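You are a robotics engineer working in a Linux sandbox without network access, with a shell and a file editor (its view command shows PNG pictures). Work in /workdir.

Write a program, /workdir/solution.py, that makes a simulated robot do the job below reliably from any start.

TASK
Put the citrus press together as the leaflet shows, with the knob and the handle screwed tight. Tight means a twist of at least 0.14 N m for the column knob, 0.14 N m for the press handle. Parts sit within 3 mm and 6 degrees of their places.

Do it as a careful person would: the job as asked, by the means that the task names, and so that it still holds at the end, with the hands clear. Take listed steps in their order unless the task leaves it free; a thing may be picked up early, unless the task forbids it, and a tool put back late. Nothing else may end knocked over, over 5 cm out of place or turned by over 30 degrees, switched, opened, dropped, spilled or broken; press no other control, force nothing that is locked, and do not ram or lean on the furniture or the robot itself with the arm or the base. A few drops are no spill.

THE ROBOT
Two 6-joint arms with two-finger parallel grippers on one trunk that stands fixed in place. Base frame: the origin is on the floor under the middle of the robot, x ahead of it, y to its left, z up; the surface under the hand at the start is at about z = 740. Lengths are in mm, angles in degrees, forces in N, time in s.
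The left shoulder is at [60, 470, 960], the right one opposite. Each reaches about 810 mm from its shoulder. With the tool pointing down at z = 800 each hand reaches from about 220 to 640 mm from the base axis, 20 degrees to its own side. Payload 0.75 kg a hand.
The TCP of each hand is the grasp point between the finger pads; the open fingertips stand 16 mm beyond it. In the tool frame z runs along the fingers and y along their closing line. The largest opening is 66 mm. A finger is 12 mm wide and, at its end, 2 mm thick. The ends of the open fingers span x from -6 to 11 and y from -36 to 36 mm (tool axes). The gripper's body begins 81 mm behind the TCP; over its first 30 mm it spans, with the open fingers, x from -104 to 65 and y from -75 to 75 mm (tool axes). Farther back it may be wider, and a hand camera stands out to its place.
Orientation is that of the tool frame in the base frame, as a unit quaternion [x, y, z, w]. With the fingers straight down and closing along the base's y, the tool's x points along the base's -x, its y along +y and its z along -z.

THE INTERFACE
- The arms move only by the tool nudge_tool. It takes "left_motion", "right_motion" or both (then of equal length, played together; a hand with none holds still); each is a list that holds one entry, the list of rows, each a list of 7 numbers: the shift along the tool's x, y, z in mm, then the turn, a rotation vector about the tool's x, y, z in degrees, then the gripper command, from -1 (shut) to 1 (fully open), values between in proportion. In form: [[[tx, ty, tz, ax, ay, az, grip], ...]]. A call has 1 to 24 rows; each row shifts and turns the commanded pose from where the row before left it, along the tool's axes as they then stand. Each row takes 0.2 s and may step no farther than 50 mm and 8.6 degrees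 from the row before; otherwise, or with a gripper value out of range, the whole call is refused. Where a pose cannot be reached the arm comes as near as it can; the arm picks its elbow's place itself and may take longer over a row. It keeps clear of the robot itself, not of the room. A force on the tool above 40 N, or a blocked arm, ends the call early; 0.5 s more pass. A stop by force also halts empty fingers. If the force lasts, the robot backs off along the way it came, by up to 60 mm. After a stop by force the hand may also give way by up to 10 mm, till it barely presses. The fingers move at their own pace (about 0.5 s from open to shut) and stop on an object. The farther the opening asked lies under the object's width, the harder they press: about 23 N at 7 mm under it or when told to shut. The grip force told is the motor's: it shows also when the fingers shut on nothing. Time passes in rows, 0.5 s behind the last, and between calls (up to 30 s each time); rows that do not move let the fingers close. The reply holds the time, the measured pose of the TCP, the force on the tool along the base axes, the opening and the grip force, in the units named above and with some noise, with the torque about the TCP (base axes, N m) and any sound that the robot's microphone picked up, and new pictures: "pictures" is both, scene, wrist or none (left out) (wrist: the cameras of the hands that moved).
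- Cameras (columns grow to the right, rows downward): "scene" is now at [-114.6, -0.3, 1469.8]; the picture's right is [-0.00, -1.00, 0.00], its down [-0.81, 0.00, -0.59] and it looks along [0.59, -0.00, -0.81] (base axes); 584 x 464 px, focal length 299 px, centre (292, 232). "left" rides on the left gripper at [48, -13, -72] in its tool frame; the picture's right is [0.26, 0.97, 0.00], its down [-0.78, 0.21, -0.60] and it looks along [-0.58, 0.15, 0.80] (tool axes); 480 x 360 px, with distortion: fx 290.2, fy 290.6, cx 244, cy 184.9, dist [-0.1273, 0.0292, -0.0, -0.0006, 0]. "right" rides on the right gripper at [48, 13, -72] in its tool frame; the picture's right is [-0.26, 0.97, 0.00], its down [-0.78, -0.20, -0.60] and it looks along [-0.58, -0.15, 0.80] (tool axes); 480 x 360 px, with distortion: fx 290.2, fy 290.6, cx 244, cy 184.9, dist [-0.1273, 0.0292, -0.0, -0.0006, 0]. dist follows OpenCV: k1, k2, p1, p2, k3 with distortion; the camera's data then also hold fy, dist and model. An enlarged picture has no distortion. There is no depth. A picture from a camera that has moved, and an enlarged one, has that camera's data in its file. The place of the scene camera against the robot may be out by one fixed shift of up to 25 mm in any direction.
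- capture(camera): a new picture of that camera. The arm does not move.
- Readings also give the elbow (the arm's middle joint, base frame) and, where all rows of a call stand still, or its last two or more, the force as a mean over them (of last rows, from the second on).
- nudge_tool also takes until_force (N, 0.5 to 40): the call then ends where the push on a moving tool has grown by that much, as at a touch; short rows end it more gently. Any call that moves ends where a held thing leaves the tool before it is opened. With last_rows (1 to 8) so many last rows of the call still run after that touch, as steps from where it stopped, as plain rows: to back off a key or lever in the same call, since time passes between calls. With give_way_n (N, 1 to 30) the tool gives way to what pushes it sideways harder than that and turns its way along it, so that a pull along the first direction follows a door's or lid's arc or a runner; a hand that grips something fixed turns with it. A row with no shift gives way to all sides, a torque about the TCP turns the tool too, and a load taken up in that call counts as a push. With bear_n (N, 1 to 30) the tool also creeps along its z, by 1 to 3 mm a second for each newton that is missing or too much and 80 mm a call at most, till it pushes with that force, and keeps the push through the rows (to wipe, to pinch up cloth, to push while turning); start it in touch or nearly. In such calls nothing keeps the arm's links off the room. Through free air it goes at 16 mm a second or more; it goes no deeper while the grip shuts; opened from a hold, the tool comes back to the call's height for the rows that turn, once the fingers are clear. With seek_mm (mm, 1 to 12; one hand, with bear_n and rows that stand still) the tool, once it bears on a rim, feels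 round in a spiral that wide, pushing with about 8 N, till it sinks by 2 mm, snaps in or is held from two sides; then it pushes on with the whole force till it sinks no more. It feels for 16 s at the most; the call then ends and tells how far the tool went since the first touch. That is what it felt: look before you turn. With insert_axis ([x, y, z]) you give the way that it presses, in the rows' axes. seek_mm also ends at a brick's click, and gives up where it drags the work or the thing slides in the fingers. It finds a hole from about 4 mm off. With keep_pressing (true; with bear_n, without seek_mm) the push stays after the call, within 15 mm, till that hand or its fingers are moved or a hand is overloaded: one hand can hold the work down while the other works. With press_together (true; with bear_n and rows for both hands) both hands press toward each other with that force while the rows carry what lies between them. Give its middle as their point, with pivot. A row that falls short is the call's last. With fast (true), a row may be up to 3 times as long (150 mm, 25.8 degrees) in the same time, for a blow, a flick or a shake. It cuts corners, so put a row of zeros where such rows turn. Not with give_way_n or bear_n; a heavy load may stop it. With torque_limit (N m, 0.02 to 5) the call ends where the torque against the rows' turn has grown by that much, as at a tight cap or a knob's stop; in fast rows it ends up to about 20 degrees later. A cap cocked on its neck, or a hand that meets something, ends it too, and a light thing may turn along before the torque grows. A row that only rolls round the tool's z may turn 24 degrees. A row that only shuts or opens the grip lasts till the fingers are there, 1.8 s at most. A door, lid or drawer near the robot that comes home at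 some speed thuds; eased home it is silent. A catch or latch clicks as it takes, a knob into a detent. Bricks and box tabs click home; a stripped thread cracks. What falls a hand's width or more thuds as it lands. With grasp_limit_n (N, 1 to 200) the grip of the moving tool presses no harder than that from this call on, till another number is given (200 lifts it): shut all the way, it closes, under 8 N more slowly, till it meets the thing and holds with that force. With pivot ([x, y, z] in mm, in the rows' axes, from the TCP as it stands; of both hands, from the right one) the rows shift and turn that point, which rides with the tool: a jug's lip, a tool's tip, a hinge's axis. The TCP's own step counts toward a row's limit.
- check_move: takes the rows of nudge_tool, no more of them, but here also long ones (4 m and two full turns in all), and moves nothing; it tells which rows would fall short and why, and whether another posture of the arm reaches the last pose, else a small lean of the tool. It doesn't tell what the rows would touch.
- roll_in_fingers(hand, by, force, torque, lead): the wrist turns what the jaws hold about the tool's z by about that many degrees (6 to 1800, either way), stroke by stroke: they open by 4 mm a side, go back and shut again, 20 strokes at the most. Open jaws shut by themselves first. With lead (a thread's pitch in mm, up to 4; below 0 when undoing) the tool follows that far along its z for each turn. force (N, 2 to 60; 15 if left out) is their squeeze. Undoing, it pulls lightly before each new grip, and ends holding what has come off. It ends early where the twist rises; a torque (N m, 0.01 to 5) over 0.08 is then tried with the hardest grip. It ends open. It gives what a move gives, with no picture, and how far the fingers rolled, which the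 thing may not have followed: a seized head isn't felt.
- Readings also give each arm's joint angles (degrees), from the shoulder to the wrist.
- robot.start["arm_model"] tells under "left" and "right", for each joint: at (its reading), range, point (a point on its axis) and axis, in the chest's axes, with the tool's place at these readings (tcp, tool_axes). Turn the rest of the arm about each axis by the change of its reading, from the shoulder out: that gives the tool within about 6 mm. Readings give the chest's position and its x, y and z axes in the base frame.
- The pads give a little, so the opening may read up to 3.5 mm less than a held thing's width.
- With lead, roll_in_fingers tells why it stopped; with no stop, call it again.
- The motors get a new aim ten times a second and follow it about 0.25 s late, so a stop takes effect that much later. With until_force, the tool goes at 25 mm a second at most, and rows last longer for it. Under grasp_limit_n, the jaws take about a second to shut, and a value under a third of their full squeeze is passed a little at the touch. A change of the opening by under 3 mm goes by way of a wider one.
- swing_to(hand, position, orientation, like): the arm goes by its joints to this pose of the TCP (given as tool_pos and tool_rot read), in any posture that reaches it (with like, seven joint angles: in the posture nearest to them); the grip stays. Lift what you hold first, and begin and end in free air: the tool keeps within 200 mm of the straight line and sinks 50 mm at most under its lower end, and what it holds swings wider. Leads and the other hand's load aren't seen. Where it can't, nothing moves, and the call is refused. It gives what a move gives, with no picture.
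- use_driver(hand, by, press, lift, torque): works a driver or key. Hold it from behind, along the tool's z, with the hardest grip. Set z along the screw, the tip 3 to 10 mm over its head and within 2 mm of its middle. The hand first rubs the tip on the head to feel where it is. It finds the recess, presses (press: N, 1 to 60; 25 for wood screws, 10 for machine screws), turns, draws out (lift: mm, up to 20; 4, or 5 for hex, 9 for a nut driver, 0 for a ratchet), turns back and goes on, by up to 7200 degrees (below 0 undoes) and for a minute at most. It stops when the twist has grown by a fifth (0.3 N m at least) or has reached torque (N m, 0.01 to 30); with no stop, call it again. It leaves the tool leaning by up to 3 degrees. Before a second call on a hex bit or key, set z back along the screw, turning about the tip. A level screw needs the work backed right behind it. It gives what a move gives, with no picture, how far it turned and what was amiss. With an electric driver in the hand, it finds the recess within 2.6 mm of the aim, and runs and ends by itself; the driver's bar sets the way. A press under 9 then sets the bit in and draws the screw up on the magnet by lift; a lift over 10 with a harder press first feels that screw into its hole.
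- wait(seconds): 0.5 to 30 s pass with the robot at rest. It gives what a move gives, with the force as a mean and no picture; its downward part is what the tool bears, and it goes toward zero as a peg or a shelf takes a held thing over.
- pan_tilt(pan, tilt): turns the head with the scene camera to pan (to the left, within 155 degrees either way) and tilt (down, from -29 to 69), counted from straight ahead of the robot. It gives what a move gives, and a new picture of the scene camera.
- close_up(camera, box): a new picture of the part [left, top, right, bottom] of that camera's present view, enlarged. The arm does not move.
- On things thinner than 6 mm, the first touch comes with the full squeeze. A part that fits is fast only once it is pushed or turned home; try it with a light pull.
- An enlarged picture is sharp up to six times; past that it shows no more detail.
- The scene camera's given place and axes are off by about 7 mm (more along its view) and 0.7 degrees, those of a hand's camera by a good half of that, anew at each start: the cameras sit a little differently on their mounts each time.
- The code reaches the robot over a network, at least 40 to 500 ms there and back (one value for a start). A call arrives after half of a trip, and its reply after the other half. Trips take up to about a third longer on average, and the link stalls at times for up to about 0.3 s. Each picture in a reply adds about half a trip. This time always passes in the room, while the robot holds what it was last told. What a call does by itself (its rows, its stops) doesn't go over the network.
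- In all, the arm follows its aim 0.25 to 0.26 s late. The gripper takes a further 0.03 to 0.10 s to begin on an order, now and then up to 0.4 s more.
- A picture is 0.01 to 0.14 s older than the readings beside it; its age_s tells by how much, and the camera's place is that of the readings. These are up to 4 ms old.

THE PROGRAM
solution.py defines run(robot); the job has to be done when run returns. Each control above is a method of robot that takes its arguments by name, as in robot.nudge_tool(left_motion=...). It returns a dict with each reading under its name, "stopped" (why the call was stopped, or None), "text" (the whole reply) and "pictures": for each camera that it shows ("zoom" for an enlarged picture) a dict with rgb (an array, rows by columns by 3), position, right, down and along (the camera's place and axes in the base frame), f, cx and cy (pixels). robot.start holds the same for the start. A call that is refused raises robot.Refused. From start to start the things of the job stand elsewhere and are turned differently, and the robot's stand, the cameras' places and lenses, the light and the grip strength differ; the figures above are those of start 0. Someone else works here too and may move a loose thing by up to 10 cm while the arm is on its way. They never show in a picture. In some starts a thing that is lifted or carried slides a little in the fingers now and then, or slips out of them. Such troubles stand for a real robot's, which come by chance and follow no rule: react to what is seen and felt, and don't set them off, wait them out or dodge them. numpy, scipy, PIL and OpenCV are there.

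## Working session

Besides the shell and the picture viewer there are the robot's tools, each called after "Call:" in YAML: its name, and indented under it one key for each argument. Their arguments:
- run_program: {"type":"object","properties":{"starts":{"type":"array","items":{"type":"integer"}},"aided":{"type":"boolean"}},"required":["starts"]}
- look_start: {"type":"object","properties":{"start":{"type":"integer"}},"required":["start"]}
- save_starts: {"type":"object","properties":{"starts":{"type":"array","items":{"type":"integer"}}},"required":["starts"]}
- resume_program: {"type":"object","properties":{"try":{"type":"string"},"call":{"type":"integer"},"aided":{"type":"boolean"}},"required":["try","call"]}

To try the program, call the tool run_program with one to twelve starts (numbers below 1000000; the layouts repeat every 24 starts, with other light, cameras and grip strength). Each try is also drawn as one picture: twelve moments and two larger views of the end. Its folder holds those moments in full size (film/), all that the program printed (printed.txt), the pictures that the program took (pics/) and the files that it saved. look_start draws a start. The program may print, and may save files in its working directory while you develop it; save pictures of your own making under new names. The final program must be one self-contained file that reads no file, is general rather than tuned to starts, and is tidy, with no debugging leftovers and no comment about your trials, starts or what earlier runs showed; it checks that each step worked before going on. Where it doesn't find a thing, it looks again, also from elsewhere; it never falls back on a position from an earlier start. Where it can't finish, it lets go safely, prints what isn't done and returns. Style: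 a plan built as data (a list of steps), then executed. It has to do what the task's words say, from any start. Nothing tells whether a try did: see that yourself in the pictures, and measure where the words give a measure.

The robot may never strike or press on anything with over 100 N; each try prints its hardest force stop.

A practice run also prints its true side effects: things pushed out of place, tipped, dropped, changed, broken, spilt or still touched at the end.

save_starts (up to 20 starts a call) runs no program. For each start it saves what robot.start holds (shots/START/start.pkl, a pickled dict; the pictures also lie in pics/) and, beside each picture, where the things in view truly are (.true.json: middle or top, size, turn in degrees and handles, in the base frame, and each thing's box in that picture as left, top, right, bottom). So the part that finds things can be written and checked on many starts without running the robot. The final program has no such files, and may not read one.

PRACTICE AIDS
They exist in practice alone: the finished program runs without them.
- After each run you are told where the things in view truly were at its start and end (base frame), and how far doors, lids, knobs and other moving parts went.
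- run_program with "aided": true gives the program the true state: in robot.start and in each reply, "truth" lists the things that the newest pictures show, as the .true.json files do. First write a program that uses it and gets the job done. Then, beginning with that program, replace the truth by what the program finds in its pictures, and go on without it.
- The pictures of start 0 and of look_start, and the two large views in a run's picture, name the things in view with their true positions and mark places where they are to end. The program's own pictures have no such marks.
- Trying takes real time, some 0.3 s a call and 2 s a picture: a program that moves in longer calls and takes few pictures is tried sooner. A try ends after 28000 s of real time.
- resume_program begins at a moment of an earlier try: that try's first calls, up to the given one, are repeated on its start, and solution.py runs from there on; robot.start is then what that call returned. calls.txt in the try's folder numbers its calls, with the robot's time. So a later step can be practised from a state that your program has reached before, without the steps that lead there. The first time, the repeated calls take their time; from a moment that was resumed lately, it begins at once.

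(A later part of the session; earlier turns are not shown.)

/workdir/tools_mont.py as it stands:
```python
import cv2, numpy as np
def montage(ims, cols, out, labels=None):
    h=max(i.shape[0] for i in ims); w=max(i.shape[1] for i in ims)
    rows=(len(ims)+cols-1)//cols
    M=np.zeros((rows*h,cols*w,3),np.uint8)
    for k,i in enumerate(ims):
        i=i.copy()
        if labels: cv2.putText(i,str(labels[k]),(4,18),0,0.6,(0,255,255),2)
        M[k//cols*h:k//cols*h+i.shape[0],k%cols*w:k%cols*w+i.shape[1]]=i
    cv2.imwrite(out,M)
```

View /workdir/tmp/m0.png

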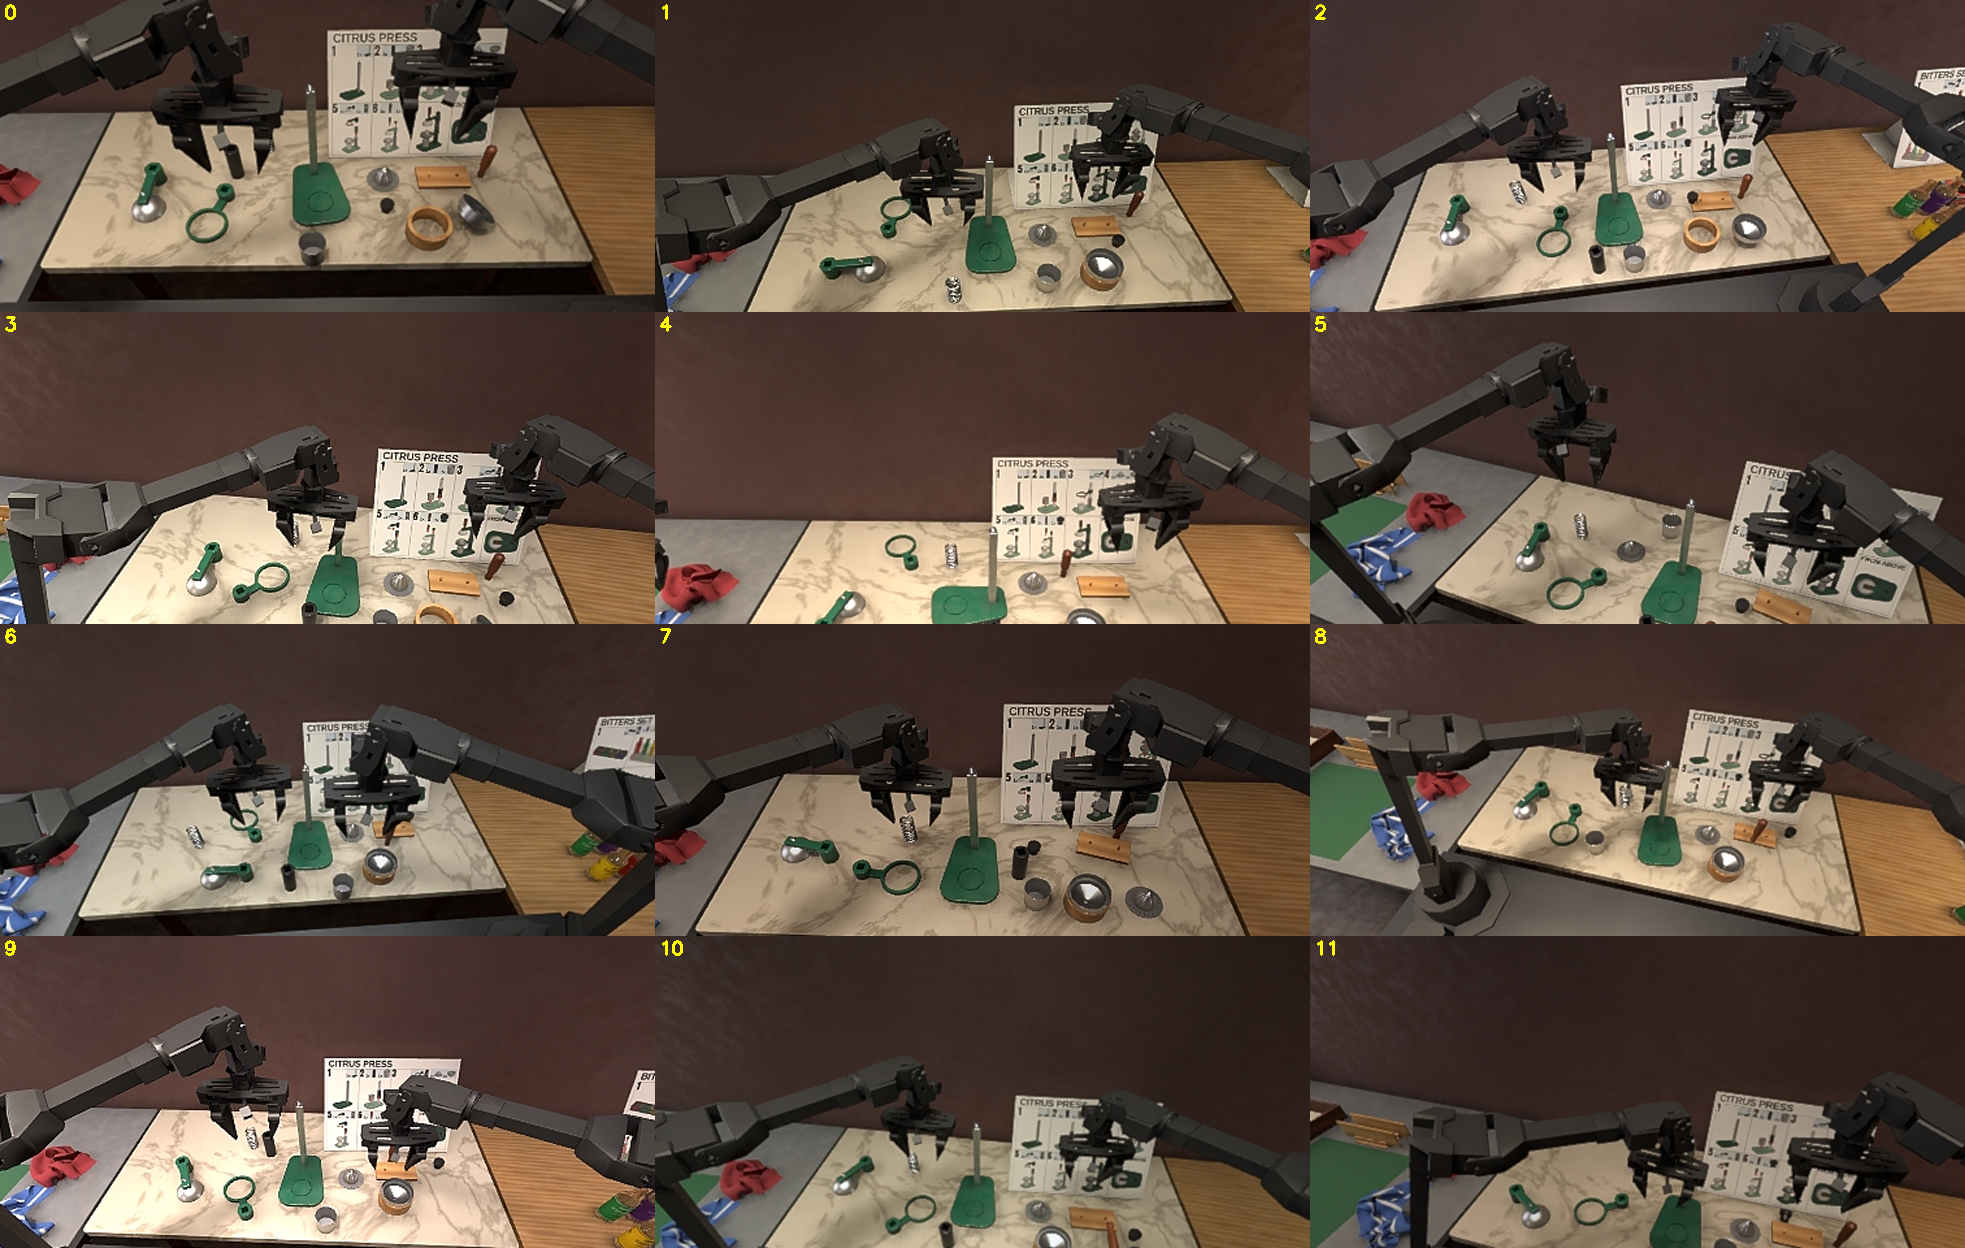

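View /workdir/tmp/m1.png

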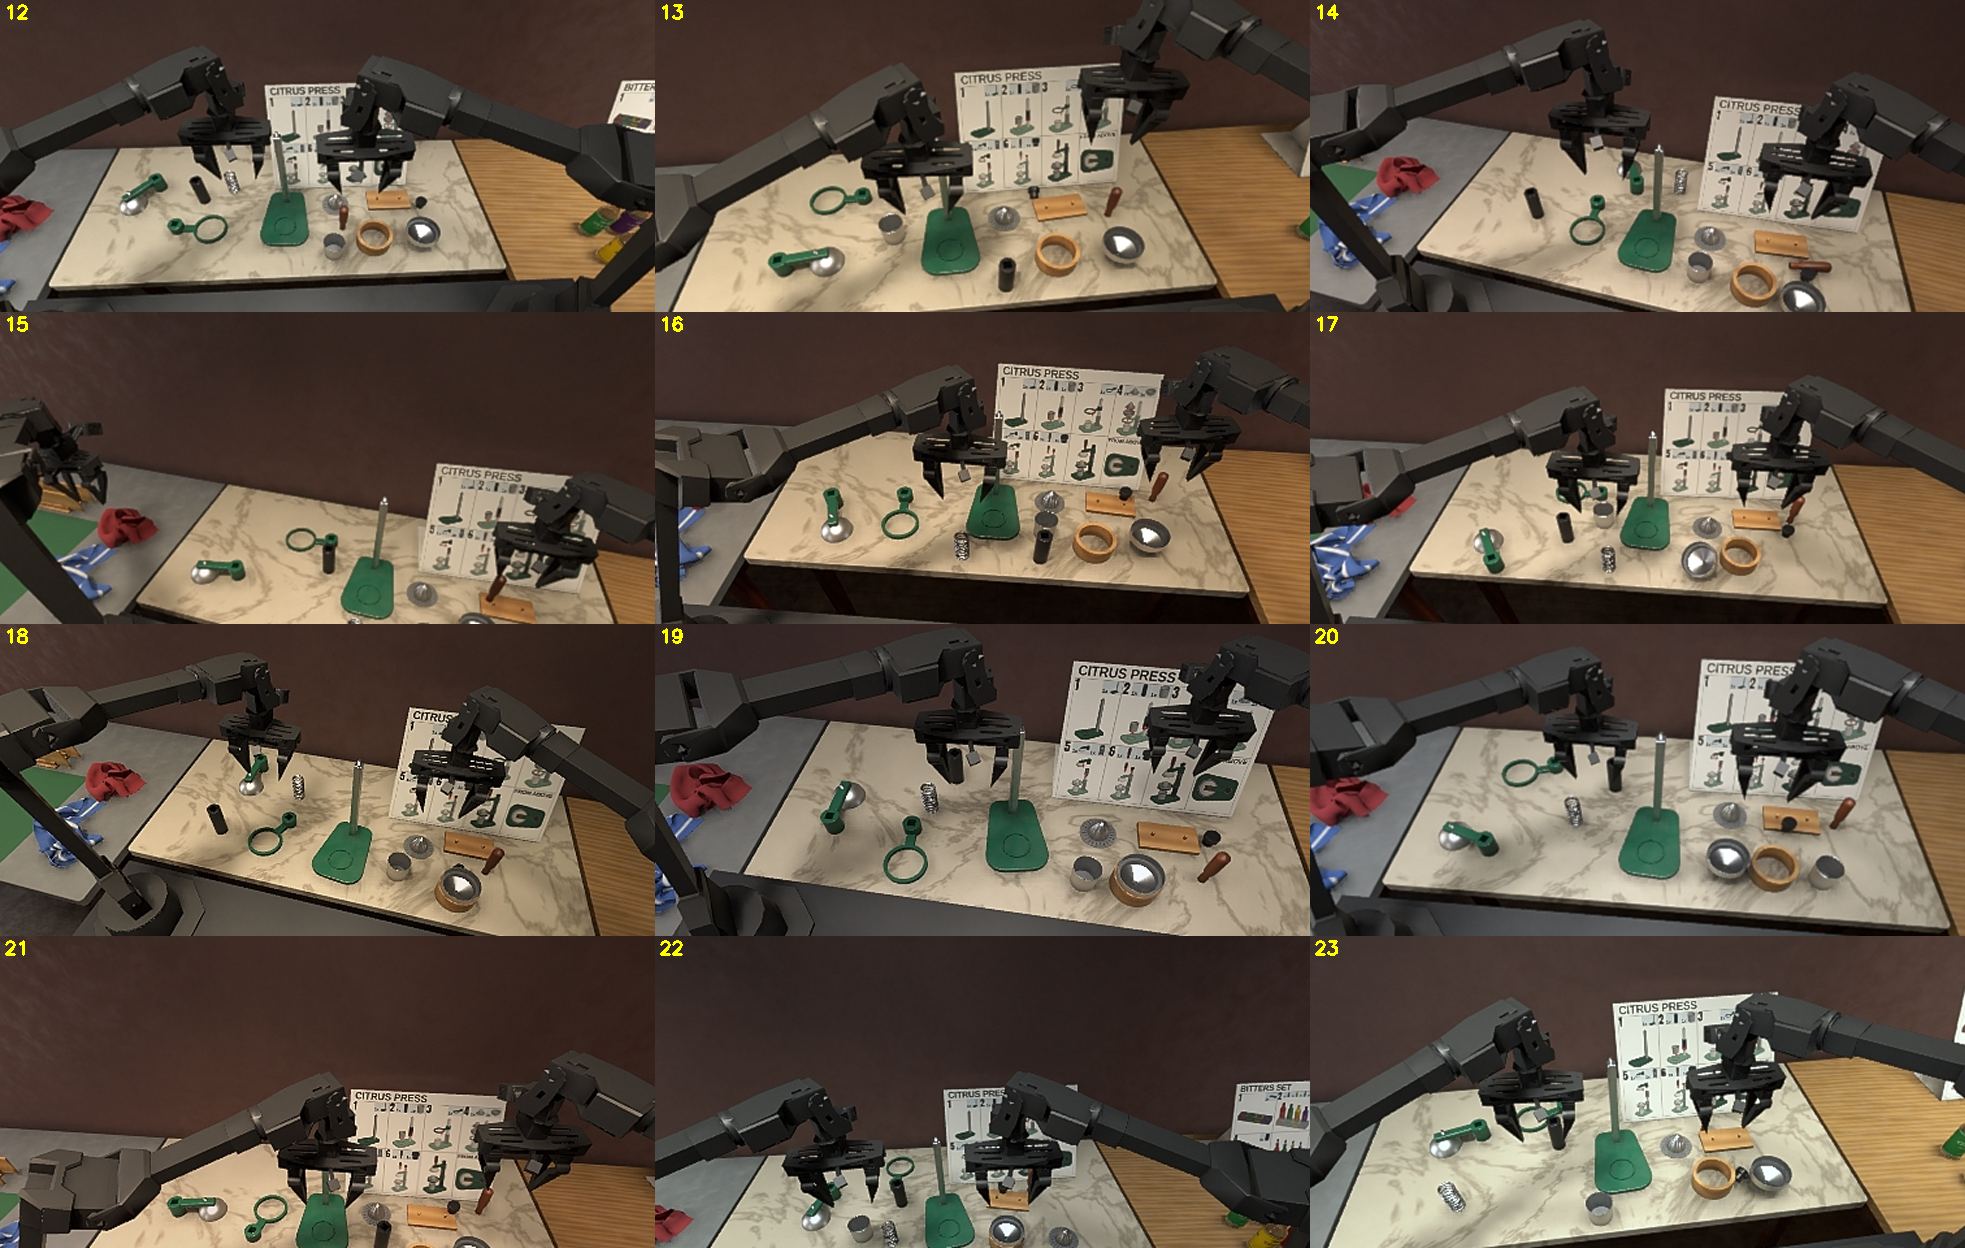

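```bash
cd /workdir; python3 -c "
import json
A={}
for s in range(24):
    T={}
    for c in ('scene','left','right'):
        for t in json.load(open(f'shots/{s}/pics/000_{c}.true.json'))['things']: T[t['name']]=t
    for n,t in T.items(): A.setdefault(n,{})[s]=t
for n in sorted(A):
    print(n)
    for s,t in A[n].items():
        if 'size' in t: print('  ',s,*[int(x) for x in t['centre']],'yaw',int(t['yaw']),'tilt',t['tilt'],*[int(x) for x in t['foot_top_z']], t['size'] if s==0 or t['size']!=A[n][min(A[n])]['size'] else '')
        else: print('  ',s,t)
" > tmp/truth.txt; cat tmp/truth.txt | cut -c1-150 | head -330
```

```text
blue glass cloth
   4 {'name': 'blue glass cloth', 'centre': [307.0, 814.0, 755.0], 'corners': [[204.0, 764.0, 759.0], [317.0, 700.0, 741.0], [444.0, 786.0, 741.0], [3
   15 {'name': 'blue glass cloth', 'centre': [258.0, 864.0, 755.0], 'corners': [[154.0, 814.0, 759.0], [267.0, 750.0, 741.0], [394.0, 836.0, 741.0], [
coil spring
   0 663 152 777 yaw -63 tilt 0 740 815 [36.0, 36.0, 75.0]
   1 292 67 777 yaw 111 tilt 0 740 815 
   2 571 238 777 yaw -70 tilt 0 740 815 
   3 593 213 777 yaw 42 tilt 0 740 815 
   4 630 126 777 yaw -80 tilt 0 740 815 
   5 559 438 777 yaw 108 tilt 0 740 815 
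   6 532 339 777 yaw -68 tilt 0 740 815 
   7 532 233 777 yaw -177 tilt 0 740 815 
   8 548 197 777 yaw 117 tilt 0 740 815 
   9 599 308 777 yaw -36 tilt 0 740 815 
   10 548 338 777 yaw -140 tilt 0 740 815 
   11 635 249 777 yaw 14 tilt 0 740 815 
   12 562 235 777 yaw -70 tilt 0 740 815 
   13 593 173 777 yaw 148 tilt 0 740 815 
   14 633 93 777 yaw -31 tilt 0 740 815 
   15 299 91 777 yaw -74 tilt 0 740 815 
   16 403 89 777 yaw -156 tilt 0 740 815 
   17 402 104 777 yaw -112 tilt 0 740 815 
   18 572 318 777 yaw -153 tilt 0 740 815 
   19 458 255 777 yaw 176 tilt 0 740 815 
   20 460 224 777 yaw -154 tilt 0 740 815 
   21 292 66 777 yaw 20 tilt 0 740 815 
   22 427 178 777 yaw -12 tilt 0 740 815 
   23 415 313 777 yaw -123 tilt 0 740 815 
column knob
   0 449 -144 754 yaw -97 tilt 0 740 769 [34.0, 34.0, 29.0]
   1 435 -388 754 yaw 109 tilt 0 740 769 
   2 486 -286 766 yaw -160 tilt 0 752 781 
   3 455 -369 754 yaw -147 tilt 0 740 769 
   4 391 -314 754 yaw 113 tilt 0 740 769 
   5 464 -47 754 yaw -42 tilt 0 740 769 
   6 581 -352 766 yaw 18 tilt 0 752 781 
   7 498 -86 754 yaw -172 tilt 0 740 769 
   8 542 -359 754 yaw -47 tilt 0 740 769 
   9 528 -316 754 yaw 129 tilt 0 740 769 
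   10 381 -354 754 yaw 4 tilt 0 740 769 
   11 555 -215 755 yaw 73 tilt 70 730 781 
   12 476 -341 754 yaw -165 tilt 0 740 769 
   13 554 -214 755 yaw -87 tilt 70 730 781 
   14 414 -253 754 yaw 3 tilt 0 740 769 
   15 405 -287 754 yaw -73 tilt 0 740 769 
   16 624 -330 766 yaw -47 tilt 0 752 781 
   17 552 -373 754 yaw 17 tilt 0 740 769 
   18 402 -166 754 yaw 16 tilt 180 740 769 
   19 452 -385 754 yaw -18 tilt 0 740 769 
   20 470 -276 766 yaw 131 tilt 0 752 781 
   21 531 -282 766 yaw 55 tilt 0 752 781 
   22 579 -147 766 yaw 98 tilt 0 752 781 
   23 405 -348 756 yaw -156 tilt 73 729 782 
drying ring
   0 381 -229 760 yaw 90 tilt 0 740 780 [98.0, 98.0, 40.0]
   1 339 -311 760 yaw 85 tilt 0 740 780 
   2 353 -280 760 yaw 90 tilt 0 740 780 
   3 353 -180 760 yaw 90 tilt 0 740 780 
   4 390 -212 760 yaw 85 tilt 0 740 780 
   5 334 -78 760 yaw 102 tilt 0 740 780 
   6 386 -217 760 yaw 78 tilt 0 740 780 
   7 350 -196 760 yaw 95 tilt 0 740 780 
   8 364 -159 760 yaw 82 tilt 0 740 780 
   9 388 -159 760 yaw 77 tilt 0 740 780 
   10 311 -121 760 yaw 81 tilt 0 740 780 
   11 353 -180 760 yaw 90 tilt 0 740 780 
   12 353 -180 760 yaw 90 tilt 0 740 780 
   13 353 -230 760 yaw 90 tilt 0 740 780 
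   14 353 -130 760 yaw 90 tilt 0 740 780 
   15 370 -184 760 yaw 99 tilt 0 740 780 
   16 453 -230 760 yaw 90 tilt 0 740 780 
   17 453 -230 760 yaw 90 tilt 0 740 780 
   18 336 -163 760 yaw 95 tilt 0 740 780 
   19 315 -212 760 yaw 82 tilt 0 740 780 
   20 353 -230 760 yaw 90 tilt 0 740 780 
   21 353 -180 760 yaw 90 tilt 0 740 780 
   22 406 -134 760 yaw 100 tilt 0 740 780 
   23 403 -280 760 yaw 90 tilt 0 740 780 
juice cup
   0 322 28 768 yaw 64 tilt 0 740 796 [58.0, 58.0, 56.0]
   1 317 -167 768 yaw -87 tilt 0 740 796 
   2 294 -82 768 yaw -175 tilt 0 740 796 
   3 330 -58 768 yaw -108 tilt 0 740 796 
   4 355 -111 768 yaw 84 tilt 0 740 796 
   5 659 193 768 yaw 166 tilt 0 740 796 
   6 323 -100 768 yaw 27 tilt 0 740 796 
   7 352 -84 768 yaw -161 tilt 0 740 796 
   8 342 235 768 yaw 16 tilt 0 740 796 
   9 298 41 768 yaw -65 tilt 0 740 796 
   10 295 -331 768 yaw 107 tilt 0 740 796 
   11 377 -55 768 yaw -3 tilt 0 740 796 
   12 321 -67 768 yaw -67 tilt 0 740 796 
   13 458 150 768 yaw 27 tilt 0 740 796 
   14 361 -3 768 yaw -116 tilt 0 740 796 
   15 327 -68 768 yaw 101 tilt 0 740 796 
   16 488 -111 768 yaw -10 tilt 0 740 796 
   17 558 138 768 yaw -92 tilt 0 740 796 
   18 362 -14 768 yaw -110 tilt 0 740 796 
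   19 311 -107 768 yaw 169 tilt 0 740 796 
   20 343 -335 768 yaw -74 tilt 0 740 796 
   21 298 -20 768 yaw 176 tilt 0 740 796 
   22 455 262 768 yaw 48 tilt 0 740 796 
   23 345 -10 768 yaw 170 tilt 0 740 796 
juice funnel
   0 410 -329 764 yaw -159 tilt 37 715 812 [93.0, 93.0, 52.0]
   1 339 -311 770 yaw 85 tilt 0 744 796 
   2 341 -409 766 yaw -150 tilt 0 740 792 
   3 332 -280 764 yaw -172 tilt 37 715 812 
   4 390 -212 770 yaw 85 tilt 0 744 796 
   5 334 -78 770 yaw 102 tilt 0 744 796 
   6 386 -217 770 yaw 78 tilt 0 744 796 
   7 350 -196 770 yaw 95 tilt 0 744 796 
   8 364 -159 770 yaw 82 tilt 0 744 796 
   9 388 -159 770 yaw 77 tilt 0 744 796 
   10 311 -121 770 yaw 81 tilt 0 744 796 
   11 375 -278 766 yaw -13 tilt 0 740 792 
   12 352 -310 766 yaw -2 tilt 0 740 792 
   13 350 -378 766 yaw 90 tilt 0 740 792 
   14 323 -230 766 yaw -99 tilt 0 740 792 
   15 370 -184 770 yaw 99 tilt 0 744 796 
   16 469 -358 766 yaw 23 tilt 0 740 792 
   17 425 -131 764 yaw 35 tilt 37 715 812 
   18 336 -163 770 yaw 95 tilt 0 744 796 
   19 315 -212 770 yaw 82 tilt 0 744 796 
   20 356 -129 766 yaw -111 tilt 0 740 792 
   21 378 -297 766 yaw 132 tilt 0 740 792 
   22 406 -134 770 yaw 100 tilt 0 744 796 
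   23 381 -407 766 yaw -177 tilt 0 740 792 
leaflet
   1 676 -323 873 yaw -89 tilt 0 740 1005 
   2 674 -312 873 yaw -91 tilt 0 740 1005 
   3 671 -223 873 yaw -87 tilt 0 740 1005 
   5 654 -181 873 yaw -89 tilt 0 740 1005 
   7 685 -212 873 yaw -90 tilt 0 740 1005 
   8 684 -176 873 yaw -90 tilt 0 740 1005 
   9 681 -148 873 yaw -89 tilt 0 740 1005 
   10 606 -197 873 yaw -87 tilt 0 740 1005 
   11 688 -173 873 yaw -90 tilt 0 740 1005 
   12 657 -102 873 yaw -90 tilt 0 740 1005 
   13 677 -240 873 yaw -90 tilt 0 740 1005 
   14 676 -174 873 yaw -87 tilt 0 740 1005 
   15 663 -244 873 yaw -85 tilt 0 740 1005 
   16 771 -175 873 yaw -93 tilt 0 740 1005 
   18 651 -173 873 yaw -88 tilt 0 740 1005 
   19 627 -240 873 yaw -90 tilt 0 740 1005 
   20 676 -257 873 yaw -90 tilt 0 740 1005 
   21 677 -190 873 yaw -90 tilt 0 740 1005 
   23 725 -301 873 yaw -90 tilt 0 740 1005 
peg board
   0 548 -295 751 yaw -90 tilt 0 740 762 [130.0, 70.0, 22.0]
   1 498 -345 751 yaw -90 tilt 0 740 762 
   2 482 -348 751 yaw -92 tilt 0 740 762 
   3 498 -245 751 yaw -90 tilt 0 740 762 
   4 548 -295 751 yaw -90 tilt 0 740 762 
   5 495 -142 751 yaw -99 tilt 0 740 762 
   7 513 -264 751 yaw -106 tilt 0 740 762 
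   8 512 -250 751 yaw -94 tilt 0 740 762 
   9 498 -175 751 yaw -89 tilt 0 740 762 
   10 426 -247 751 yaw -89 tilt 0 740 762 
   11 498 -245 751 yaw -90 tilt 0 740 762 
   12 498 -245 751 yaw -90 tilt 0 740 762 
   13 505 -272 751 yaw -86 tilt 0 740 762 
   14 501 -195 751 yaw -85 tilt 0 740 762 
   15 485 -272 751 yaw -88 tilt 0 740 762 
   16 601 -293 751 yaw -95 tilt 0 740 762 
   17 598 -295 751 yaw -90 tilt 0 740 762 
   18 498 -195 751 yaw -90 tilt 0 740 762 
   19 448 -295 751 yaw -90 tilt 0 740 762 
   20 502 -292 751 yaw -93 tilt 0 740 762 
   21 510 -225 751 yaw -92 tilt 0 740 762 
   22 546 -160 751 yaw -102 tilt 0 740 762 
   23 529 -350 751 yaw -90 tilt 0 740 762 
press base
   0 500 18 874 yaw -81 tilt 0 740 1008 [138.0, 195.0, 268.0]
   1 451 -30 874 yaw -90 tilt 0 740 1008 
   2 454 -52 874 yaw -90 tilt 0 740 1008 
   3 451 70 874 yaw -90 tilt 0 740 1008 
   4 476 68 874 yaw -173 tilt 0 740 1008 
   5 451 120 874 yaw -90 tilt 0 740 1008 
   6 501 -15 874 yaw -91 tilt 0 740 1008 
   7 435 66 874 yaw -93 tilt 0 740 1008 
   8 418 47 874 yaw -81 tilt 0 740 1008 
   9 450 120 874 yaw -90 tilt 0 740 1008 
   10 445 111 874 yaw -88 tilt 0 740 1008 
   11 451 70 874 yaw -90 tilt 0 740 1008 
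   12 440 68 874 yaw -92 tilt 0 740 1008 
   13 431 16 874 yaw -90 tilt 0 740 1008 
   14 432 133 874 yaw -91 tilt 0 740 1008 
   15 461 78 874 yaw -90 tilt 0 740 1008 
   16 551 20 874 yaw -90 tilt 0 740 1008 
   17 562 15 874 yaw -94 tilt 0 740 1008 
   18 393 130 874 yaw -98 tilt 0 740 1008 
   19 405 48 874 yaw -78 tilt 0 740 1008 
   20 411 34 874 yaw -95 tilt 0 740 1008 
   21 463 70 874 yaw -89 tilt 0 740 1008 
   22 483 29 874 yaw -81 tilt 0 740 1008 
   23 495 -69 874 yaw -87 tilt 0 740 1008 
press handle
   0 559 -395 789 yaw -16 tilt 0 740 838 [27.0, 27.0, 98.0]
   1 543 -462 789 yaw 97 tilt 0 740 838 
   2 491 -448 789 yaw -82 tilt 0 740 838 
   3 532 -344 789 yaw 85 tilt 0 740 838 
   4 593 -194 789 yaw 151 tilt 0 740 838 
   5 335 14 789 yaw -76 tilt 0 740 838 
   6 490 -264 789 yaw 180 tilt 0 740 838 
   7 548 -303 789 yaw 146 tilt 0 740 838 
   8 486 -242 801 yaw -133 tilt 0 752 850 
   9 546 -164 789 yaw -170 tilt 0 740 838 
   10 359 -290 757 yaw -61 tilt 96 736 778 
   11 503 -346 789 yaw 135 tilt 0 740 838 
   12 402 -97 789 yaw 33 tilt 0 740 838 
   13 472 -392 789 yaw 62 tilt 0 740 838 
   14 444 -263 752 yaw -169 tilt 89 736 769 
   15 496 -227 801 yaw 176 tilt 0 752 850 
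   16 634 -412 789 yaw -77 tilt 0 740 838 
   17 604 -393 789 yaw -20 tilt 0 740 838 
   18 424 -238 789 yaw 166 tilt 0 740 838 
   19 353 -358 789 yaw -120 tilt 0 740 838 
   20 495 -392 789 yaw -41 tilt 0 740 838 
   21 544 -360 789 yaw 25 tilt 0 740 838 
   22 584 -236 789 yaw -177 tilt 0 740 838 
   23 575 -304 789 yaw 176 tilt 0 740 838 
press head
   0 498 421 768 yaw -90 tilt 0 740 796 [80.0, 156.0, 56.0]
   1 381 329 768 yaw 4 tilt 0 740 796 
   2 502 416 768 yaw -93 tilt 0 740 796 
   3 446 427 768 yaw -92 tilt 0 740 796 
   4 439 393 768 yaw 73 tilt 0 740 796 
   5 455 535 768 yaw -81 tilt 0 740 796 
   6 398 232 768 yaw 179 tilt 0 740 796 
   7 475 482 768 yaw 169 tilt 0 740 796 
   8 469 508 768 yaw -107 tilt 0 740 796 
   9 431 479 768 yaw -63 tilt 0 740 796 
   10 482 525 768 yaw -118 tilt 0 740 796 
   11 389 498 768 yaw -30 tilt 0 740 796 
   12 542 509 768 yaw -131 tilt 0 740 796 
   13 395 342 768 yaw 6 tilt 0 740 796 
   14 655 244 768 yaw 120 tilt 0 740 796 
   15 393 499 768 yaw -170 tilt 0 740 796 
   16 490 430 768 yaw -70 tilt 0 740 796 
   17 429 424 768 yaw 122 tilt 0 740 796 
   18 611 480 768 yaw -91 tilt 0 740 796 
   19 425 465 768 yaw 91 tilt 0 740 796 
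   20 378 461 768 yaw 162 tilt 0 740 796 
   21 473 428 768 yaw 9 tilt 0 740 796 
   22 558 399 768 yaw -108 tilt 0 740 796 
   23 618 337 768 yaw -165 tilt 0 740 796 
red napkin
   4 {'name': 'red napkin', 'centre': [527.0, 819.0, 758.0], 'corners': [[442.0, 803.0, 744.0], [555.0, 719.0, 741.0], [609.0, 879.0, 743.0], [563.0, 
   15 {'name': 'red napkin', 'centre': [477.0, 869.0, 758.0], 'corners': [[392.0, 852.0, 744.0], [505.0, 769.0, 741.0], [560.0, 929.0, 743.0], [514.0,
ring bracket
   0 440 262 754 yaw -110 tilt 0 740 768 [96.0, 164.0, 28.0]
   1 567 252 754 yaw 85 tilt 0 740 768 
   2 428 127 754 yaw -103 tilt 0 740 768 
   3 428 267 754 yaw 47 tilt 0 740 768 
   4 676 276 754 yaw 121 tilt 0 740 768 
   5 378 360 754 yaw -131 tilt 0 740 768 
   6 599 189 754 yaw 119 tilt 0 740 768 
   7 411 270 754 yaw -7 tilt 0 740 768 
   8 406 351 754 yaw -93 tilt 0 740 768 
   9 379 298 754 yaw 116 tilt 0 740 768 
   10 367 293 754 yaw 53 tilt 0 740 768 
   11 447 295 754 yaw -146 tilt 0 740 768 
   12 415 317 754 yaw -3 tilt 0 740 768 
   13 593 298 754 yaw 177 tilt 0 740 768 
   14 455 305 754 yaw -88 tilt 0 740 768 
   15 584 283 754 yaw -174 tilt 0 740 768 
   16 521 261 754 yaw -87 tilt 0 740 768 
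   17 669 223 754 yaw 175 tilt 0 740 768 
   18 404 339 754 yaw -117 tilt 0 740 768 
   19 328 277 754 yaw -85 tilt 0 740 768 
   20 615 368 754 yaw -163 tilt 0 740 768 
   21 464 236 754 yaw 74 tilt 0 740 768 
   22 694 189 754 yaw 90 tilt 0 740 768 
   23 687 122 754 yaw -161 tilt 0 740 768 
spacer sleeve
   0 571 224 785 yaw -171 tilt 0 740 830 [36.0, 36.0, 90.0]
   1 599 35 785 yaw 58 tilt 0 740 830 
   2 295 13 785 yaw -152 tilt 0 740 830 
   3 316 116 785 yaw -78 tilt 0 740 830 
   4 354 6 785 yaw -144 tilt 0 740 830 
   5 298 144 785 yaw 119 tilt 0 740 830 
   6 354 46 785 yaw -73 tilt 0 740 830 
   7 427 -47 785 yaw 102 tilt 0 740 830 
   8 685 293 785 yaw 73 tilt 0 740 830 
   9 564 240 785 yaw 105 tilt 0 740 830 
   10 292 163 785 yaw -9 tilt 0 740 830 
   11 306 56 785 yaw -87 tilt 0 740 830 
   12 525 322 785 yaw 72 tilt 0 740 830 
   13 296 -104 785 yaw -179 tilt 0 740 830 
   14 443 460 785 yaw -60 tilt 0 740 830 
   15 491 204 785 yaw 92 tilt 0 740 830 
   16 408 -100 785 yaw 5 tilt 0 740 830 
   17 490 230 785 yaw -177 tilt 0 740 830 
   18 384 492 785 yaw 170 tilt 0 740 830 
   19 559 212 785 yaw -28 tilt 0 740 830 
   20 577 142 785 yaw 47 tilt 0 740 830 
   21 403 -83 785 yaw -129 tilt 0 740 830 
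   22 565 167 785 yaw -150 tilt 0 740 830 
   23 573 82 785 yaw 97 tilt 0 740 830 
strainer cone
   0 548 -146 761 yaw 117 tilt 0 740 783 [83.0, 83.0, 43.0]
   1 479 -186 761 yaw 152 tilt 0 740 783 
   2 517 -189 761 yaw 90 tilt 0 740 783 
   3 478 -100 761 yaw 152 tilt 0 740 783 
   4 562 -106 761 yaw -3 tilt 0 740 783 
   5 549 277 761 yaw -166 tilt 0 740 783 
   6 546 -157 761 yaw 13 tilt 0 740 783 
   7 359 -331 761 yaw 3 tilt 0 740 783 
   8 481 -101 761 yaw 92 tilt 0 740 783 
   9 466 -31 761 yaw 78 tilt 0 740 783 
   10 435 -88 761 yaw 100 tilt 0 740 783 
   11 485 -110 761 yaw 111 tilt 0 740 783 
   12 493 -82 761 yaw 96 tilt 0 740 783 
   13 488 -126 761 yaw 89 tilt 0 740 783 
   14 479 -17 761 yaw -161 tilt 0 740 783 
   15 476 -60 761 yaw 91 tilt 0 740 783 
   16 601 -130 761 yaw 77 tilt 0 740 783 
   17 561 -155 761 yaw 178 tilt 0 740 783 
   18 465 -62 761 yaw 94 tilt 0 740 783 
   19 443 -141 761 yaw 99 tilt 0 740 783 
   20 510 -148 761 yaw 92 tilt 0 740 783 
   21 511 -73 761 yaw 120 tilt 0 740 783 
   22 397 -294 761 yaw -73 tilt 0 740 783 
   23 529 -218 761 yaw 76 tilt 0 740 783 
```

```bash
cd /workdir; python3 -c "
import pickle, numpy as np
for s in range(24):
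    S=pickle.load(open(f'shots/{s}/start.pkl','rb'))
    p=S['pictures']['scene']
    print(s,S['left_tool_pos'],S['right_tool_pos'],S['head pan, tilt'],S['chest position'],p['position'],p['f'],p['rgb'].shape, S['pictures']['left']['f'],S['pictures']['left']['dist'][:2], S['arm_model']['left']['point'][1])
"
cat > solution.py <<'E'
import numpy as np, cv2
def run(robot):
    S=robot.start
    r=robot.nudge_tool(left_motion=[[[0,40,0,0,0,0,1]]*10], right_motion=[[[10,-40,0,0,0,0,1]]*10], pictures="scene")
    print(r['text'])
    for i,b in enumerate([[290,75,440,190],[290,90,370,140],[360,90,440,140],[290,130,370,185],[360,130,440,185],[130,160,240,260],[250,120,330,270],[320,165,430,260]]):
        r=robot.close_up(camera="scene",box=b)
        print(r['text']); z=r['pictures']['zoom']; print({k:(v.shape if k=='rgb' else v) for k,v in z.items()})
E
```

```text
0 [260.7, 126.6, 1090.3] [315.9, -160.4, 1097.7] [-0.2, 54.1] [0.2, -0.1, 960.0] [-1.1460e+02 -3.0000e-01  1.4698e+03] 299.4 (464, 584, 3) 290.2 [-0.1273  0.0292] [60.0, 470.0, 0.0]
1 [346.3, 71.2, 979.3] [386.8, -248.3, 1001.8] [-2.7, 50.7] [0.0, 0.0, 960.1] [-109.8   -4.6 1475.5] 248.8 (464, 584, 3) 290.2 [-0.1273  0.0292] [60.0, 470.0, 0.0]
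2 [347.8, 65.9, 1013.3] [395.9, -330.0, 1054.1] [-7.7, 53.0] [0.0, 0.2, 960.0] [-113.7  -12.7 1471.8] 238.5 (464, 584, 3) 290.2 [-0.1273  0.0292] [60.0, 470.0, 0.0]
3 [339.2, 101.1, 1026.0] [394.2, -230.5, 1042.4] [7.4, 45.3] [-0.0, 0.1, 960.1] [-103.6   13.5 1485. ] 258.1 (464, 584, 3) 290.2 [-0.1273  0.0292] [60.0, 470.0, 0.0]
4 [348.5, 688.0, 975.1] [346.3, -234.2, 1089.6] [0.9, 40.1] [0.1, 0.0, 960.1] [ -96.7    1.6 1494.8] 278.9 (464, 584, 3) 290.2 [-0.1273  0.0292] [60.0, 470.0, 0.0]
5 [383.3, 314.2, 1104.6] [345.0, -77.8, 1034.9] [19.9, 44.9] [0.1, 0.0, 960.0] [-108.4   35.7 1485.8] 268.0 (464, 584, 3) 290.2 [-0.1273  0.0292] [60.0, 470.0, 0.0]
6 [344.8, 83.0, 1040.9] [260.5, -127.4, 1079.6] [-3.9, 51.6] [0.1, 0.0, 959.8] [-111.2   -6.5 1474. ] 226.2 (464, 584, 3) 290.2 [-0.1273  0.0292] [60.0, 470.0, 0.0]
7 [382.9, 168.7, 980.0] [323.4, -144.8, 1049.3] [2.4, 51.2] [0.1, -0.1, 960.2] [-110.4    4.1 1474.8] 280.6 (464, 584, 3) 290.2 [-0.1273  0.0292] [60.0, 470.0, 0.0]
8 [332.2, 123.9, 981.6] [412.4, -201.1, 981.5] [13.2, 54.9] [-0.0, -0.0, 960.0] [-118.    20.8 1468.6] 218.1 (464, 584, 3) 290.2 [-0.1273  0.0292] [60.0, 470.0, 0.0]
9 [308.2, 174.1, 1087.8] [335.6, -113.0, 980.7] [2.3, 48.6] [-0.1, -0.1, 960.1] [-106.9    4.  1479.2] 221.6 (464, 584, 3) 290.2 [-0.1273  0.0292] [60.0, 470.0, 0.0]
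10 [361.7, 209.9, 1027.2] [384.4, -163.5, 980.5] [8.3, 45.9] [0.0, 0.1, 960.0] [-104.5   15.  1483.9] 221.7 (464, 584, 3) 290.2 [-0.1273  0.0292] [60.0, 470.0, 0.0]
11 [338.7, 101.4, 979.9] [317.6, -157.4, 1080.4] [15.4, 42.7] [0.0, 0.1, 960.0] [-103.3   28.5 1489.9] 247.6 (464, 584, 3) 290.2 [-0.1273  0.0292] [60.0, 470.0, 0.0]
12 [332.3, 123.9, 1045.0] [268.8, -107.4, 1065.7] [-2.2, 54.8] [0.0, -0.1, 960.2] [-115.6   -3.5 1468.8] 231.4 (464, 584, 3) 290.2 [-0.1273  0.0292] [60.0, 470.0, 0.0]
13 [288.2, 36.1, 1043.4] [364.4, -276.8, 1094.0] [-5.2, 52.1] [-0.1, 0.0, 960.1] [-112.    -8.7 1473.1] 282.7 (464, 584, 3) 290.2 [-0.1273  0.0292] [60.0, 470.0, 0.0]
14 [303.5, 183.9, 1085.7] [328.6, -131.6, 1047.4] [15.2, 50.1] [0.1, -0.0, 960.0] [-112.2   25.7 1476.6] 272.7 (464, 584, 3) 290.2 [-0.1273  0.0292] [60.0, 470.0, 0.0]
15 [328.2, 715.0, 1021.8] [368.4, -197.6, 1001.1] [15.2, 45.2] [0.1, -0.0, 960.0] [-106.1   27.4 1485.2] 259.5 (464, 584, 3) 290.2 [-0.1273  0.0292] [60.0, 470.0, 0.0]
16 [346.6, 71.9, 1009.8] [408.7, -296.7, 1028.5] [4.4, 50.4] [-0.1, 0.1, 960.1] [-109.5    7.6 1476. ] 289.7 (464, 584, 3) 290.2 [-0.1273  0.0292] [60.0, 470.0, 0.0]
17 [339.0, 102.3, 1030.9] [365.2, -203.8, 1045.8] [4.1, 49.2] [0.0, -0.0, 959.8] [-107.9    7.2 1478. ] 271.1 (464, 584, 3) 290.2 [-0.1273  0.0292] [60.0, 470.0, 0.0]
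18 [360.9, 302.2, 1018.0] [350.0, -54.5, 1010.2] [14.7, 52.3] [0.0, 0.2, 960.1] [-115.    24.1 1472.9] 252.6 (464, 584, 3) 290.2 [-0.1273  0.0292] [60.0, 470.0, 0.0]
19 [329.4, 128.9, 1009.5] [425.8, -220.8, 982.0] [8.8, 57.0] [0.2, 0.0, 960.0] [-120.    13.4 1465.3] 292.2 (464, 584, 3) 290.2 [-0.1273  0.0292] [60.0, 470.0, 0.0]
20 [391.4, 146.4, 979.6] [325.5, -139.0, 1027.5] [5.1, 55.4] [0.2, 0.1, 960.1] [-116.9    8.2 1467.8] 295.9 (464, 584, 3) 290.2 [-0.1273  0.0292] [60.0, 470.0, 0.0]
21 [288.0, 36.9, 1055.4] [328.3, -259.7, 1084.8] [6.0, 42.6] [-0.0, 0.1, 960.0] [-100.    11.2 1490.1] 251.9 (464, 584, 3) 290.2 [-0.1273  0.0292] [60.0, 470.0, 0.0]
22 [306.1, 178.4, 1066.1] [271.2, -102.4, 1081.3] [-5.1, 41.6] [0.1, 0.0, 960.0] [ -98.7   -9.5 1491.9] 244.3 (464, 584, 3) 290.2 [-0.1273  0.0292] [60.0, 470.0, 0.0]
23 [349.3, 60.5, 1017.5] [339.3, -244.8, 1014.5] [-8.1, 50.5] [0.1, -0.0, 960.0] [-110.2  -13.7 1475.9] 290.5 (464, 584, 3) 290.2 [-0.1273  0.0292] [60.0, 470.0, 0.0]
```

Call:
run_program:
  starts: [0]
  aided: true

```text
start 0: the program ran to its end; ended at 6 s after 9 calls; force stops 0; side effects: none; picture: runs/003_start0/film.png
truly, at the start (base frame, mm): press base middle [500.0, 18.0, 874.0], turned -81.0 degrees; juice cup middle [322.0, 28.0, 768.0], turned 64.0 degrees; spacer sleeve middle [571.0, 224.0, 785.0], turned -171.0 degrees; ring bracket middle [440.0, 262.0, 754.0], turned -110.0 degrees; juice funnel middle [410.0, -329.0, 764.0], turned -159.0 degrees; strainer cone middle [548.0, -146.0, 761.0], turned 117.0 degrees; coil spring middle [663.0, 152.0, 777.0], turned -63.0 degrees; press head middle [498.0, 421.0, 768.0], turned -90.0 degrees; column knob middle [449.0, -144.0, 754.0], turned -97.0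 degrees; press handle middle [559.0, -395.0, 789.0], turned -16.0 degrees; drying ring middle [381.0, -229.0, 760.0], turned 90.0 degrees; peg board middle [548.0, -295.0, 751.0], turned -90.0 degrees
truly, at the end (base frame, mm): press base middle [500.0, 18.0, 874.0], turned -81.0 degrees; juice cup middle [322.0, 28.0, 768.0], turned 64.0 degrees; spacer sleeve middle [571.0, 224.0, 785.0], turned -171.0 degrees; ring bracket middle [440.0, 262.0, 754.0], turned -110.0 degrees; juice funnel middle [410.0, -329.0, 764.0], turned -159.0 degrees; strainer cone middle [548.0, -146.0, 761.0], turned 117.0 degrees; coil spring middle [663.0, 152.0, 777.0], turned -63.0 degrees; press head middle [498.0, 421.0, 768.0], turned -90.0 degrees; column knob middle [449.0, -144.0, 754.0], turned -97.0 degrees; press handle middle [559.0, -395.0, 789.0], turned -16.0 degrees; yellow bitters bottle middle [323.0, -860.0, 807.0], turned 6.0 degrees; blue glass cloth middle [308.0, 814.0, 755.0]
wn
{'position': array([-1.1460e+02, -3.0000e-01,  1.4698e+03]), 'right': array([-0.0036, -1.    ,  0.    ]), 'down': array([-0.8104,  0.0029, -0.5859]), 'along': array([ 0.5859, -0.0021, -0.8104]), 'f': 1165.7, 'cx': 7.8, 'cy': 619.4, 'age_s': 0.046, 'rgb': (464, 584, 3)}
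7.30 times; it has an f, cx and cy of its own
{'position': array([-1.1460e+02, -3.0000e-01,  1.4698e+03]), 'right': array([-0.0036, -1.    ,  0.    ]), 'down': array([-0.8104,  0.0029, -0.5859]), 'along': array([ 0.5859, -0.0021, -0.8104]), 'f': 2185.7, 'cx': 14.6, 'cy': 1086.1, 'age_s': 0.032, 'rgb': (464, 584, 3)}
7.30 times; it has an f, cx and cy of its own
{'position': array([-1.1460e+02, -3.0000e-01,  1.4698e+03]), 'right': array([-0.0036, -1.    ,  0.    ]), 'down': array([-0.8104,  0.0029, -0.5859]), 'along': array([ 0.5859, -0.0021, -0.8104]), 'f': 2185.7, 'cx': -496.4, 'cy': 1086.1, 'age_s': 0.043, 'rgb': (464, 584, 3)}
7.30 times; it has an f, cx and cy of its own
{'position': array([-1.1460e+02, -3.0000e-01,  1.4698e+03]), 'right': array([-0.0036, -1.    ,  0.    ]), 'down': array([-0.8104,  0.0029, -0.5859]), 'along': array([ 0.5859, -0.0021, -0.8104]), 'f': 2185.7, 'cx': 14.6, 'cy': 775.9, 'age_s': 0.043, 'rgb': (464, 584, 3)}
7.30 times; it has an f, cx and cy of its own
{'position': array([-1.1460e+02, -3.0000e-01,  1.4698e+03]), 'right': array([-0.0036, -1.    ,  0.    ]), 'down': array([-0.8104,  0.0029, -0.5859]), 'along': array([ 0.5859, -0.0021, -0.8104]), 'f': 2185.7, 'cx': -496.4, 'cy': 775.9, 'age_s': 0.03, 'rgb': (464, 584, 3)}
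4.64 times; it has an f, cx and cy of its own
{'position': array([-1.1460e+02, -3.0000e-01,  1.4698e+03]), 'right': array([-0.0036, -1.    ,  0.    ]), 'down': array([-0.8104,  0.0029, -0.5859]), 'along': array([ 0.5859, -0.0021, -0.8104]), 'f': 1389.2, 'cx': 788.5, 'cy': 334.1, 'age_s': 0.037, 'rgb': (464, 584, 3)}
3.09 times; it has an f, cx and cy of its own
{'position': array([-1.1460e+02, -3.0000e-01,  1.4698e+03]), 'right': array([-0.0036, -1.    ,  0.    ]), 'down': array([-0.8104,  0.0029, -0.5859]), 'along': array([ 0.5859, -0.0021, -0.8104]), 'f': 926.2, 'cx': 298.2, 'cy': 346.5, 'age_s': 0.044, 'rgb': (464, 584, 3)}
4.88 times; it has an f, cx and cy of its own
{'position': array([-1.1460e+02, -3.0000e-01,  1.4698e+03]), 'right': array([-0.0036, -1.    ,  0.    ]), 'down': array([-0.8104,  0.0029, -0.5859]), 'along': array([ 0.5859, -0.0021, -0.8104]), 'f': 1462.4, 'cx': -113.4, 'cy': 327.2, 'age_s': 0.031, 'rgb': (464, 584, 3)}
```

```bash
cd /workdir; ls runs/003_start0 runs/003_start0/*/; head -c 2500 runs/003_start0/printed.txt; cat runs/003_start0/calls.txt; python3 -c "
from tools_mont import *
import glob
fs=sorted(glob.glob('runs/003_start0/pics/*zoom*.png'));print(fs)
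montage([cv2.imread(f) for f in fs[1:5]],2,'tmp/a.png')
montage([cv2.imread(f) for f in [fs[0]]+fs[5:]],2,'tmp/b.png')
"
```

```text
runs/003_start0:
calls.txt
film
film.png
pics
printed.txt
solution.py

runs/003_start0/film/:
00_0s.png
01_0s.png
02_0s.png
03_3s.png
04_3s.png
05_3s.png
06_3s.png
07_3s.png
08_3s.png
09_6s.png
10_6s.png
11_6s.png

runs/003_start0/pics/:
000_left.json
000_left.png
000_right.json
000_right.png
000_scene.json
000_scene.png
001_scene.json
001_scene.png
002_zoom.json
002_zoom.png
003_zoom.json
003_zoom.png
004_zoom.json
004_zoom.png
005_zoom.json
005_zoom.png
006_zoom.json
006_zoom.png
007_zoom.json
007_zoom.png
008_zoom.json
008_zoom.png
009_zoom.json
009_zoom.png
t: 2.7
left_tool_pos: [257.5, 526.2, 1092.7]
left_tool_rot: [0.002, 1.0, -0.004, -0.006]
left_wrist_force: [-4.9, -1.4, -3.2]
left_ft_torque: [0.0, 0.26, 0.05]
left_finger_gap: 66.1
left_finger_force: 0.1
left_joint angles: [-16.2, -28.2, 0.0, 110.5, 0.3, 98.4, -16.4]
left_elbow: [-23.0, 445.5, 1253.9]
right_tool_pos: [214.2, -558.6, 1100.6]
right_tool_rot: [-0.003, 1.0, 0.005, -0.002]
right_wrist_force: [-1.5, 0.6, 0.8]
right_ft_torque: [0.26, 0.23, 0.03]
right_finger_gap: 65.9
right_finger_force: 0.1
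right_joint angles: [-30.3, -33.3, 0.0, 112.4, 0.4, 101.4, -30.6]
right_elbow: [-38.1, -410.6, 1243.5]
left joints allow a turn about the tool's z of: [150.0, -190.0]
right joints allow a turn about the tool's z of: [200.0, -140.0]
chest position: [0.2, -0.1, 960.0]
chest axes: [[1.0, 0.0, 0.0], [0.0, 1.0, 0.0], [0.0, 0.0, 1.0]]
head pan, tilt: [-0.2, 54.1]
3.89 times; it has an f, cx and cy of its own
{'position': array([-1.1460e+02, -3.0000e-01,  1.4698e+03]), 'right': array([-0.0036, -1.    ,  0.    ]), 'down': array([-0.8104,  0.0029, -0.5859]), 'along': array([ 0.5859, -0.0021, -0.8104]), 'f': 1165.7, 'cx': 7.8, 'cy': 619.4, 'age_s': 0.046, 'rgb': (464, 584, 3)}
7.30 times; it has an f, cx and cy of its own
{'position': array([-1.1460e+02, -3.0000e-01,  1.4698e+03]), 'right': array([-0.0036, -1.    ,  0.    ]), 'down': array([-0.8104,  0.0029, -0.5859]), 'along': array([ 0.5859, -0.0021, -0.8104]), 'f': 2185.7, 'cx': 14.6, 'cy': 1086.1, 'age_s': 0.032, 'rgb': (464, 584, 3)}
7.30 times; it has an f, cx and cy of its own
{'position': array([-1.1460e+02, -3.0000e-01,  1.4698e+03]), 'right': array([-0.0036, -1.    ,  0.    ]), 'down': array([-0.8104,  0.0029, -0.5859]), 'along': array([ 0.5859, -0.0021, -0.8104]), 'f': 2185.7, 'cx': -496.4, 'cy': 1086.1, 'age_s': 0.043, 'rgb': (464, 584, 3)}
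7.30 times; it has an f, cx and cy of its own
{'position': array([-1.1460e+02, -3.0000e-01,  1.4698e+03]), 'right': array([-0.0036, -1.    ,  0.    ]), 'down': array([-0.8104,  0.0029, -0.5859]), 'along': array([ 0.5859, -0.0021, -0.8104]), 'f': 2185.7, 'cx': 14.6, 'cy': 775.9, 'age_s': 0.043, 'rgb': (464, 584, 3)}
7.30 times; it has an f, cx and cy of its own
{'position': array([-1.1460e+02, -3.0000e-01,  1.4698e+03]), 'right': array([-0.0036, -1.    ,  0.    ]), 'down': array([-0.8104,  0.0029, -0.5859]), 'along': array([ 0.5859, -0.0021, -0.8104]), 'f': 2185.7, 'cx': -496.4, 'cy': 775.9, 'age_s': 0.03, 'rgb': (464, 584, 3)}
4.64 times; it has an f, cx and cy of its o1 2.7 s nudge_tool
2 3.1 s close_up
3 3.6 s close_up
4 4.0 s close_up
5 4.5 s close_up
6 4.9 s close_up
7 5.3 s close_up
8 5.8 s close_up
9 6.2 s close_up
['runs/003_start0/pics/002_zoom.png', 'runs/003_start0/pics/003_zoom.png', 'runs/003_start0/pics/004_zoom.png', 'runs/003_start0/pics/005_zoom.png', 'runs/003_start0/pics/006_zoom.png', 'runs/003_start0/pics/007_zoom.png', 'runs/003_start0/pics/008_zoom.png', 'runs/003_start0/pics/009_zoom.png']
```

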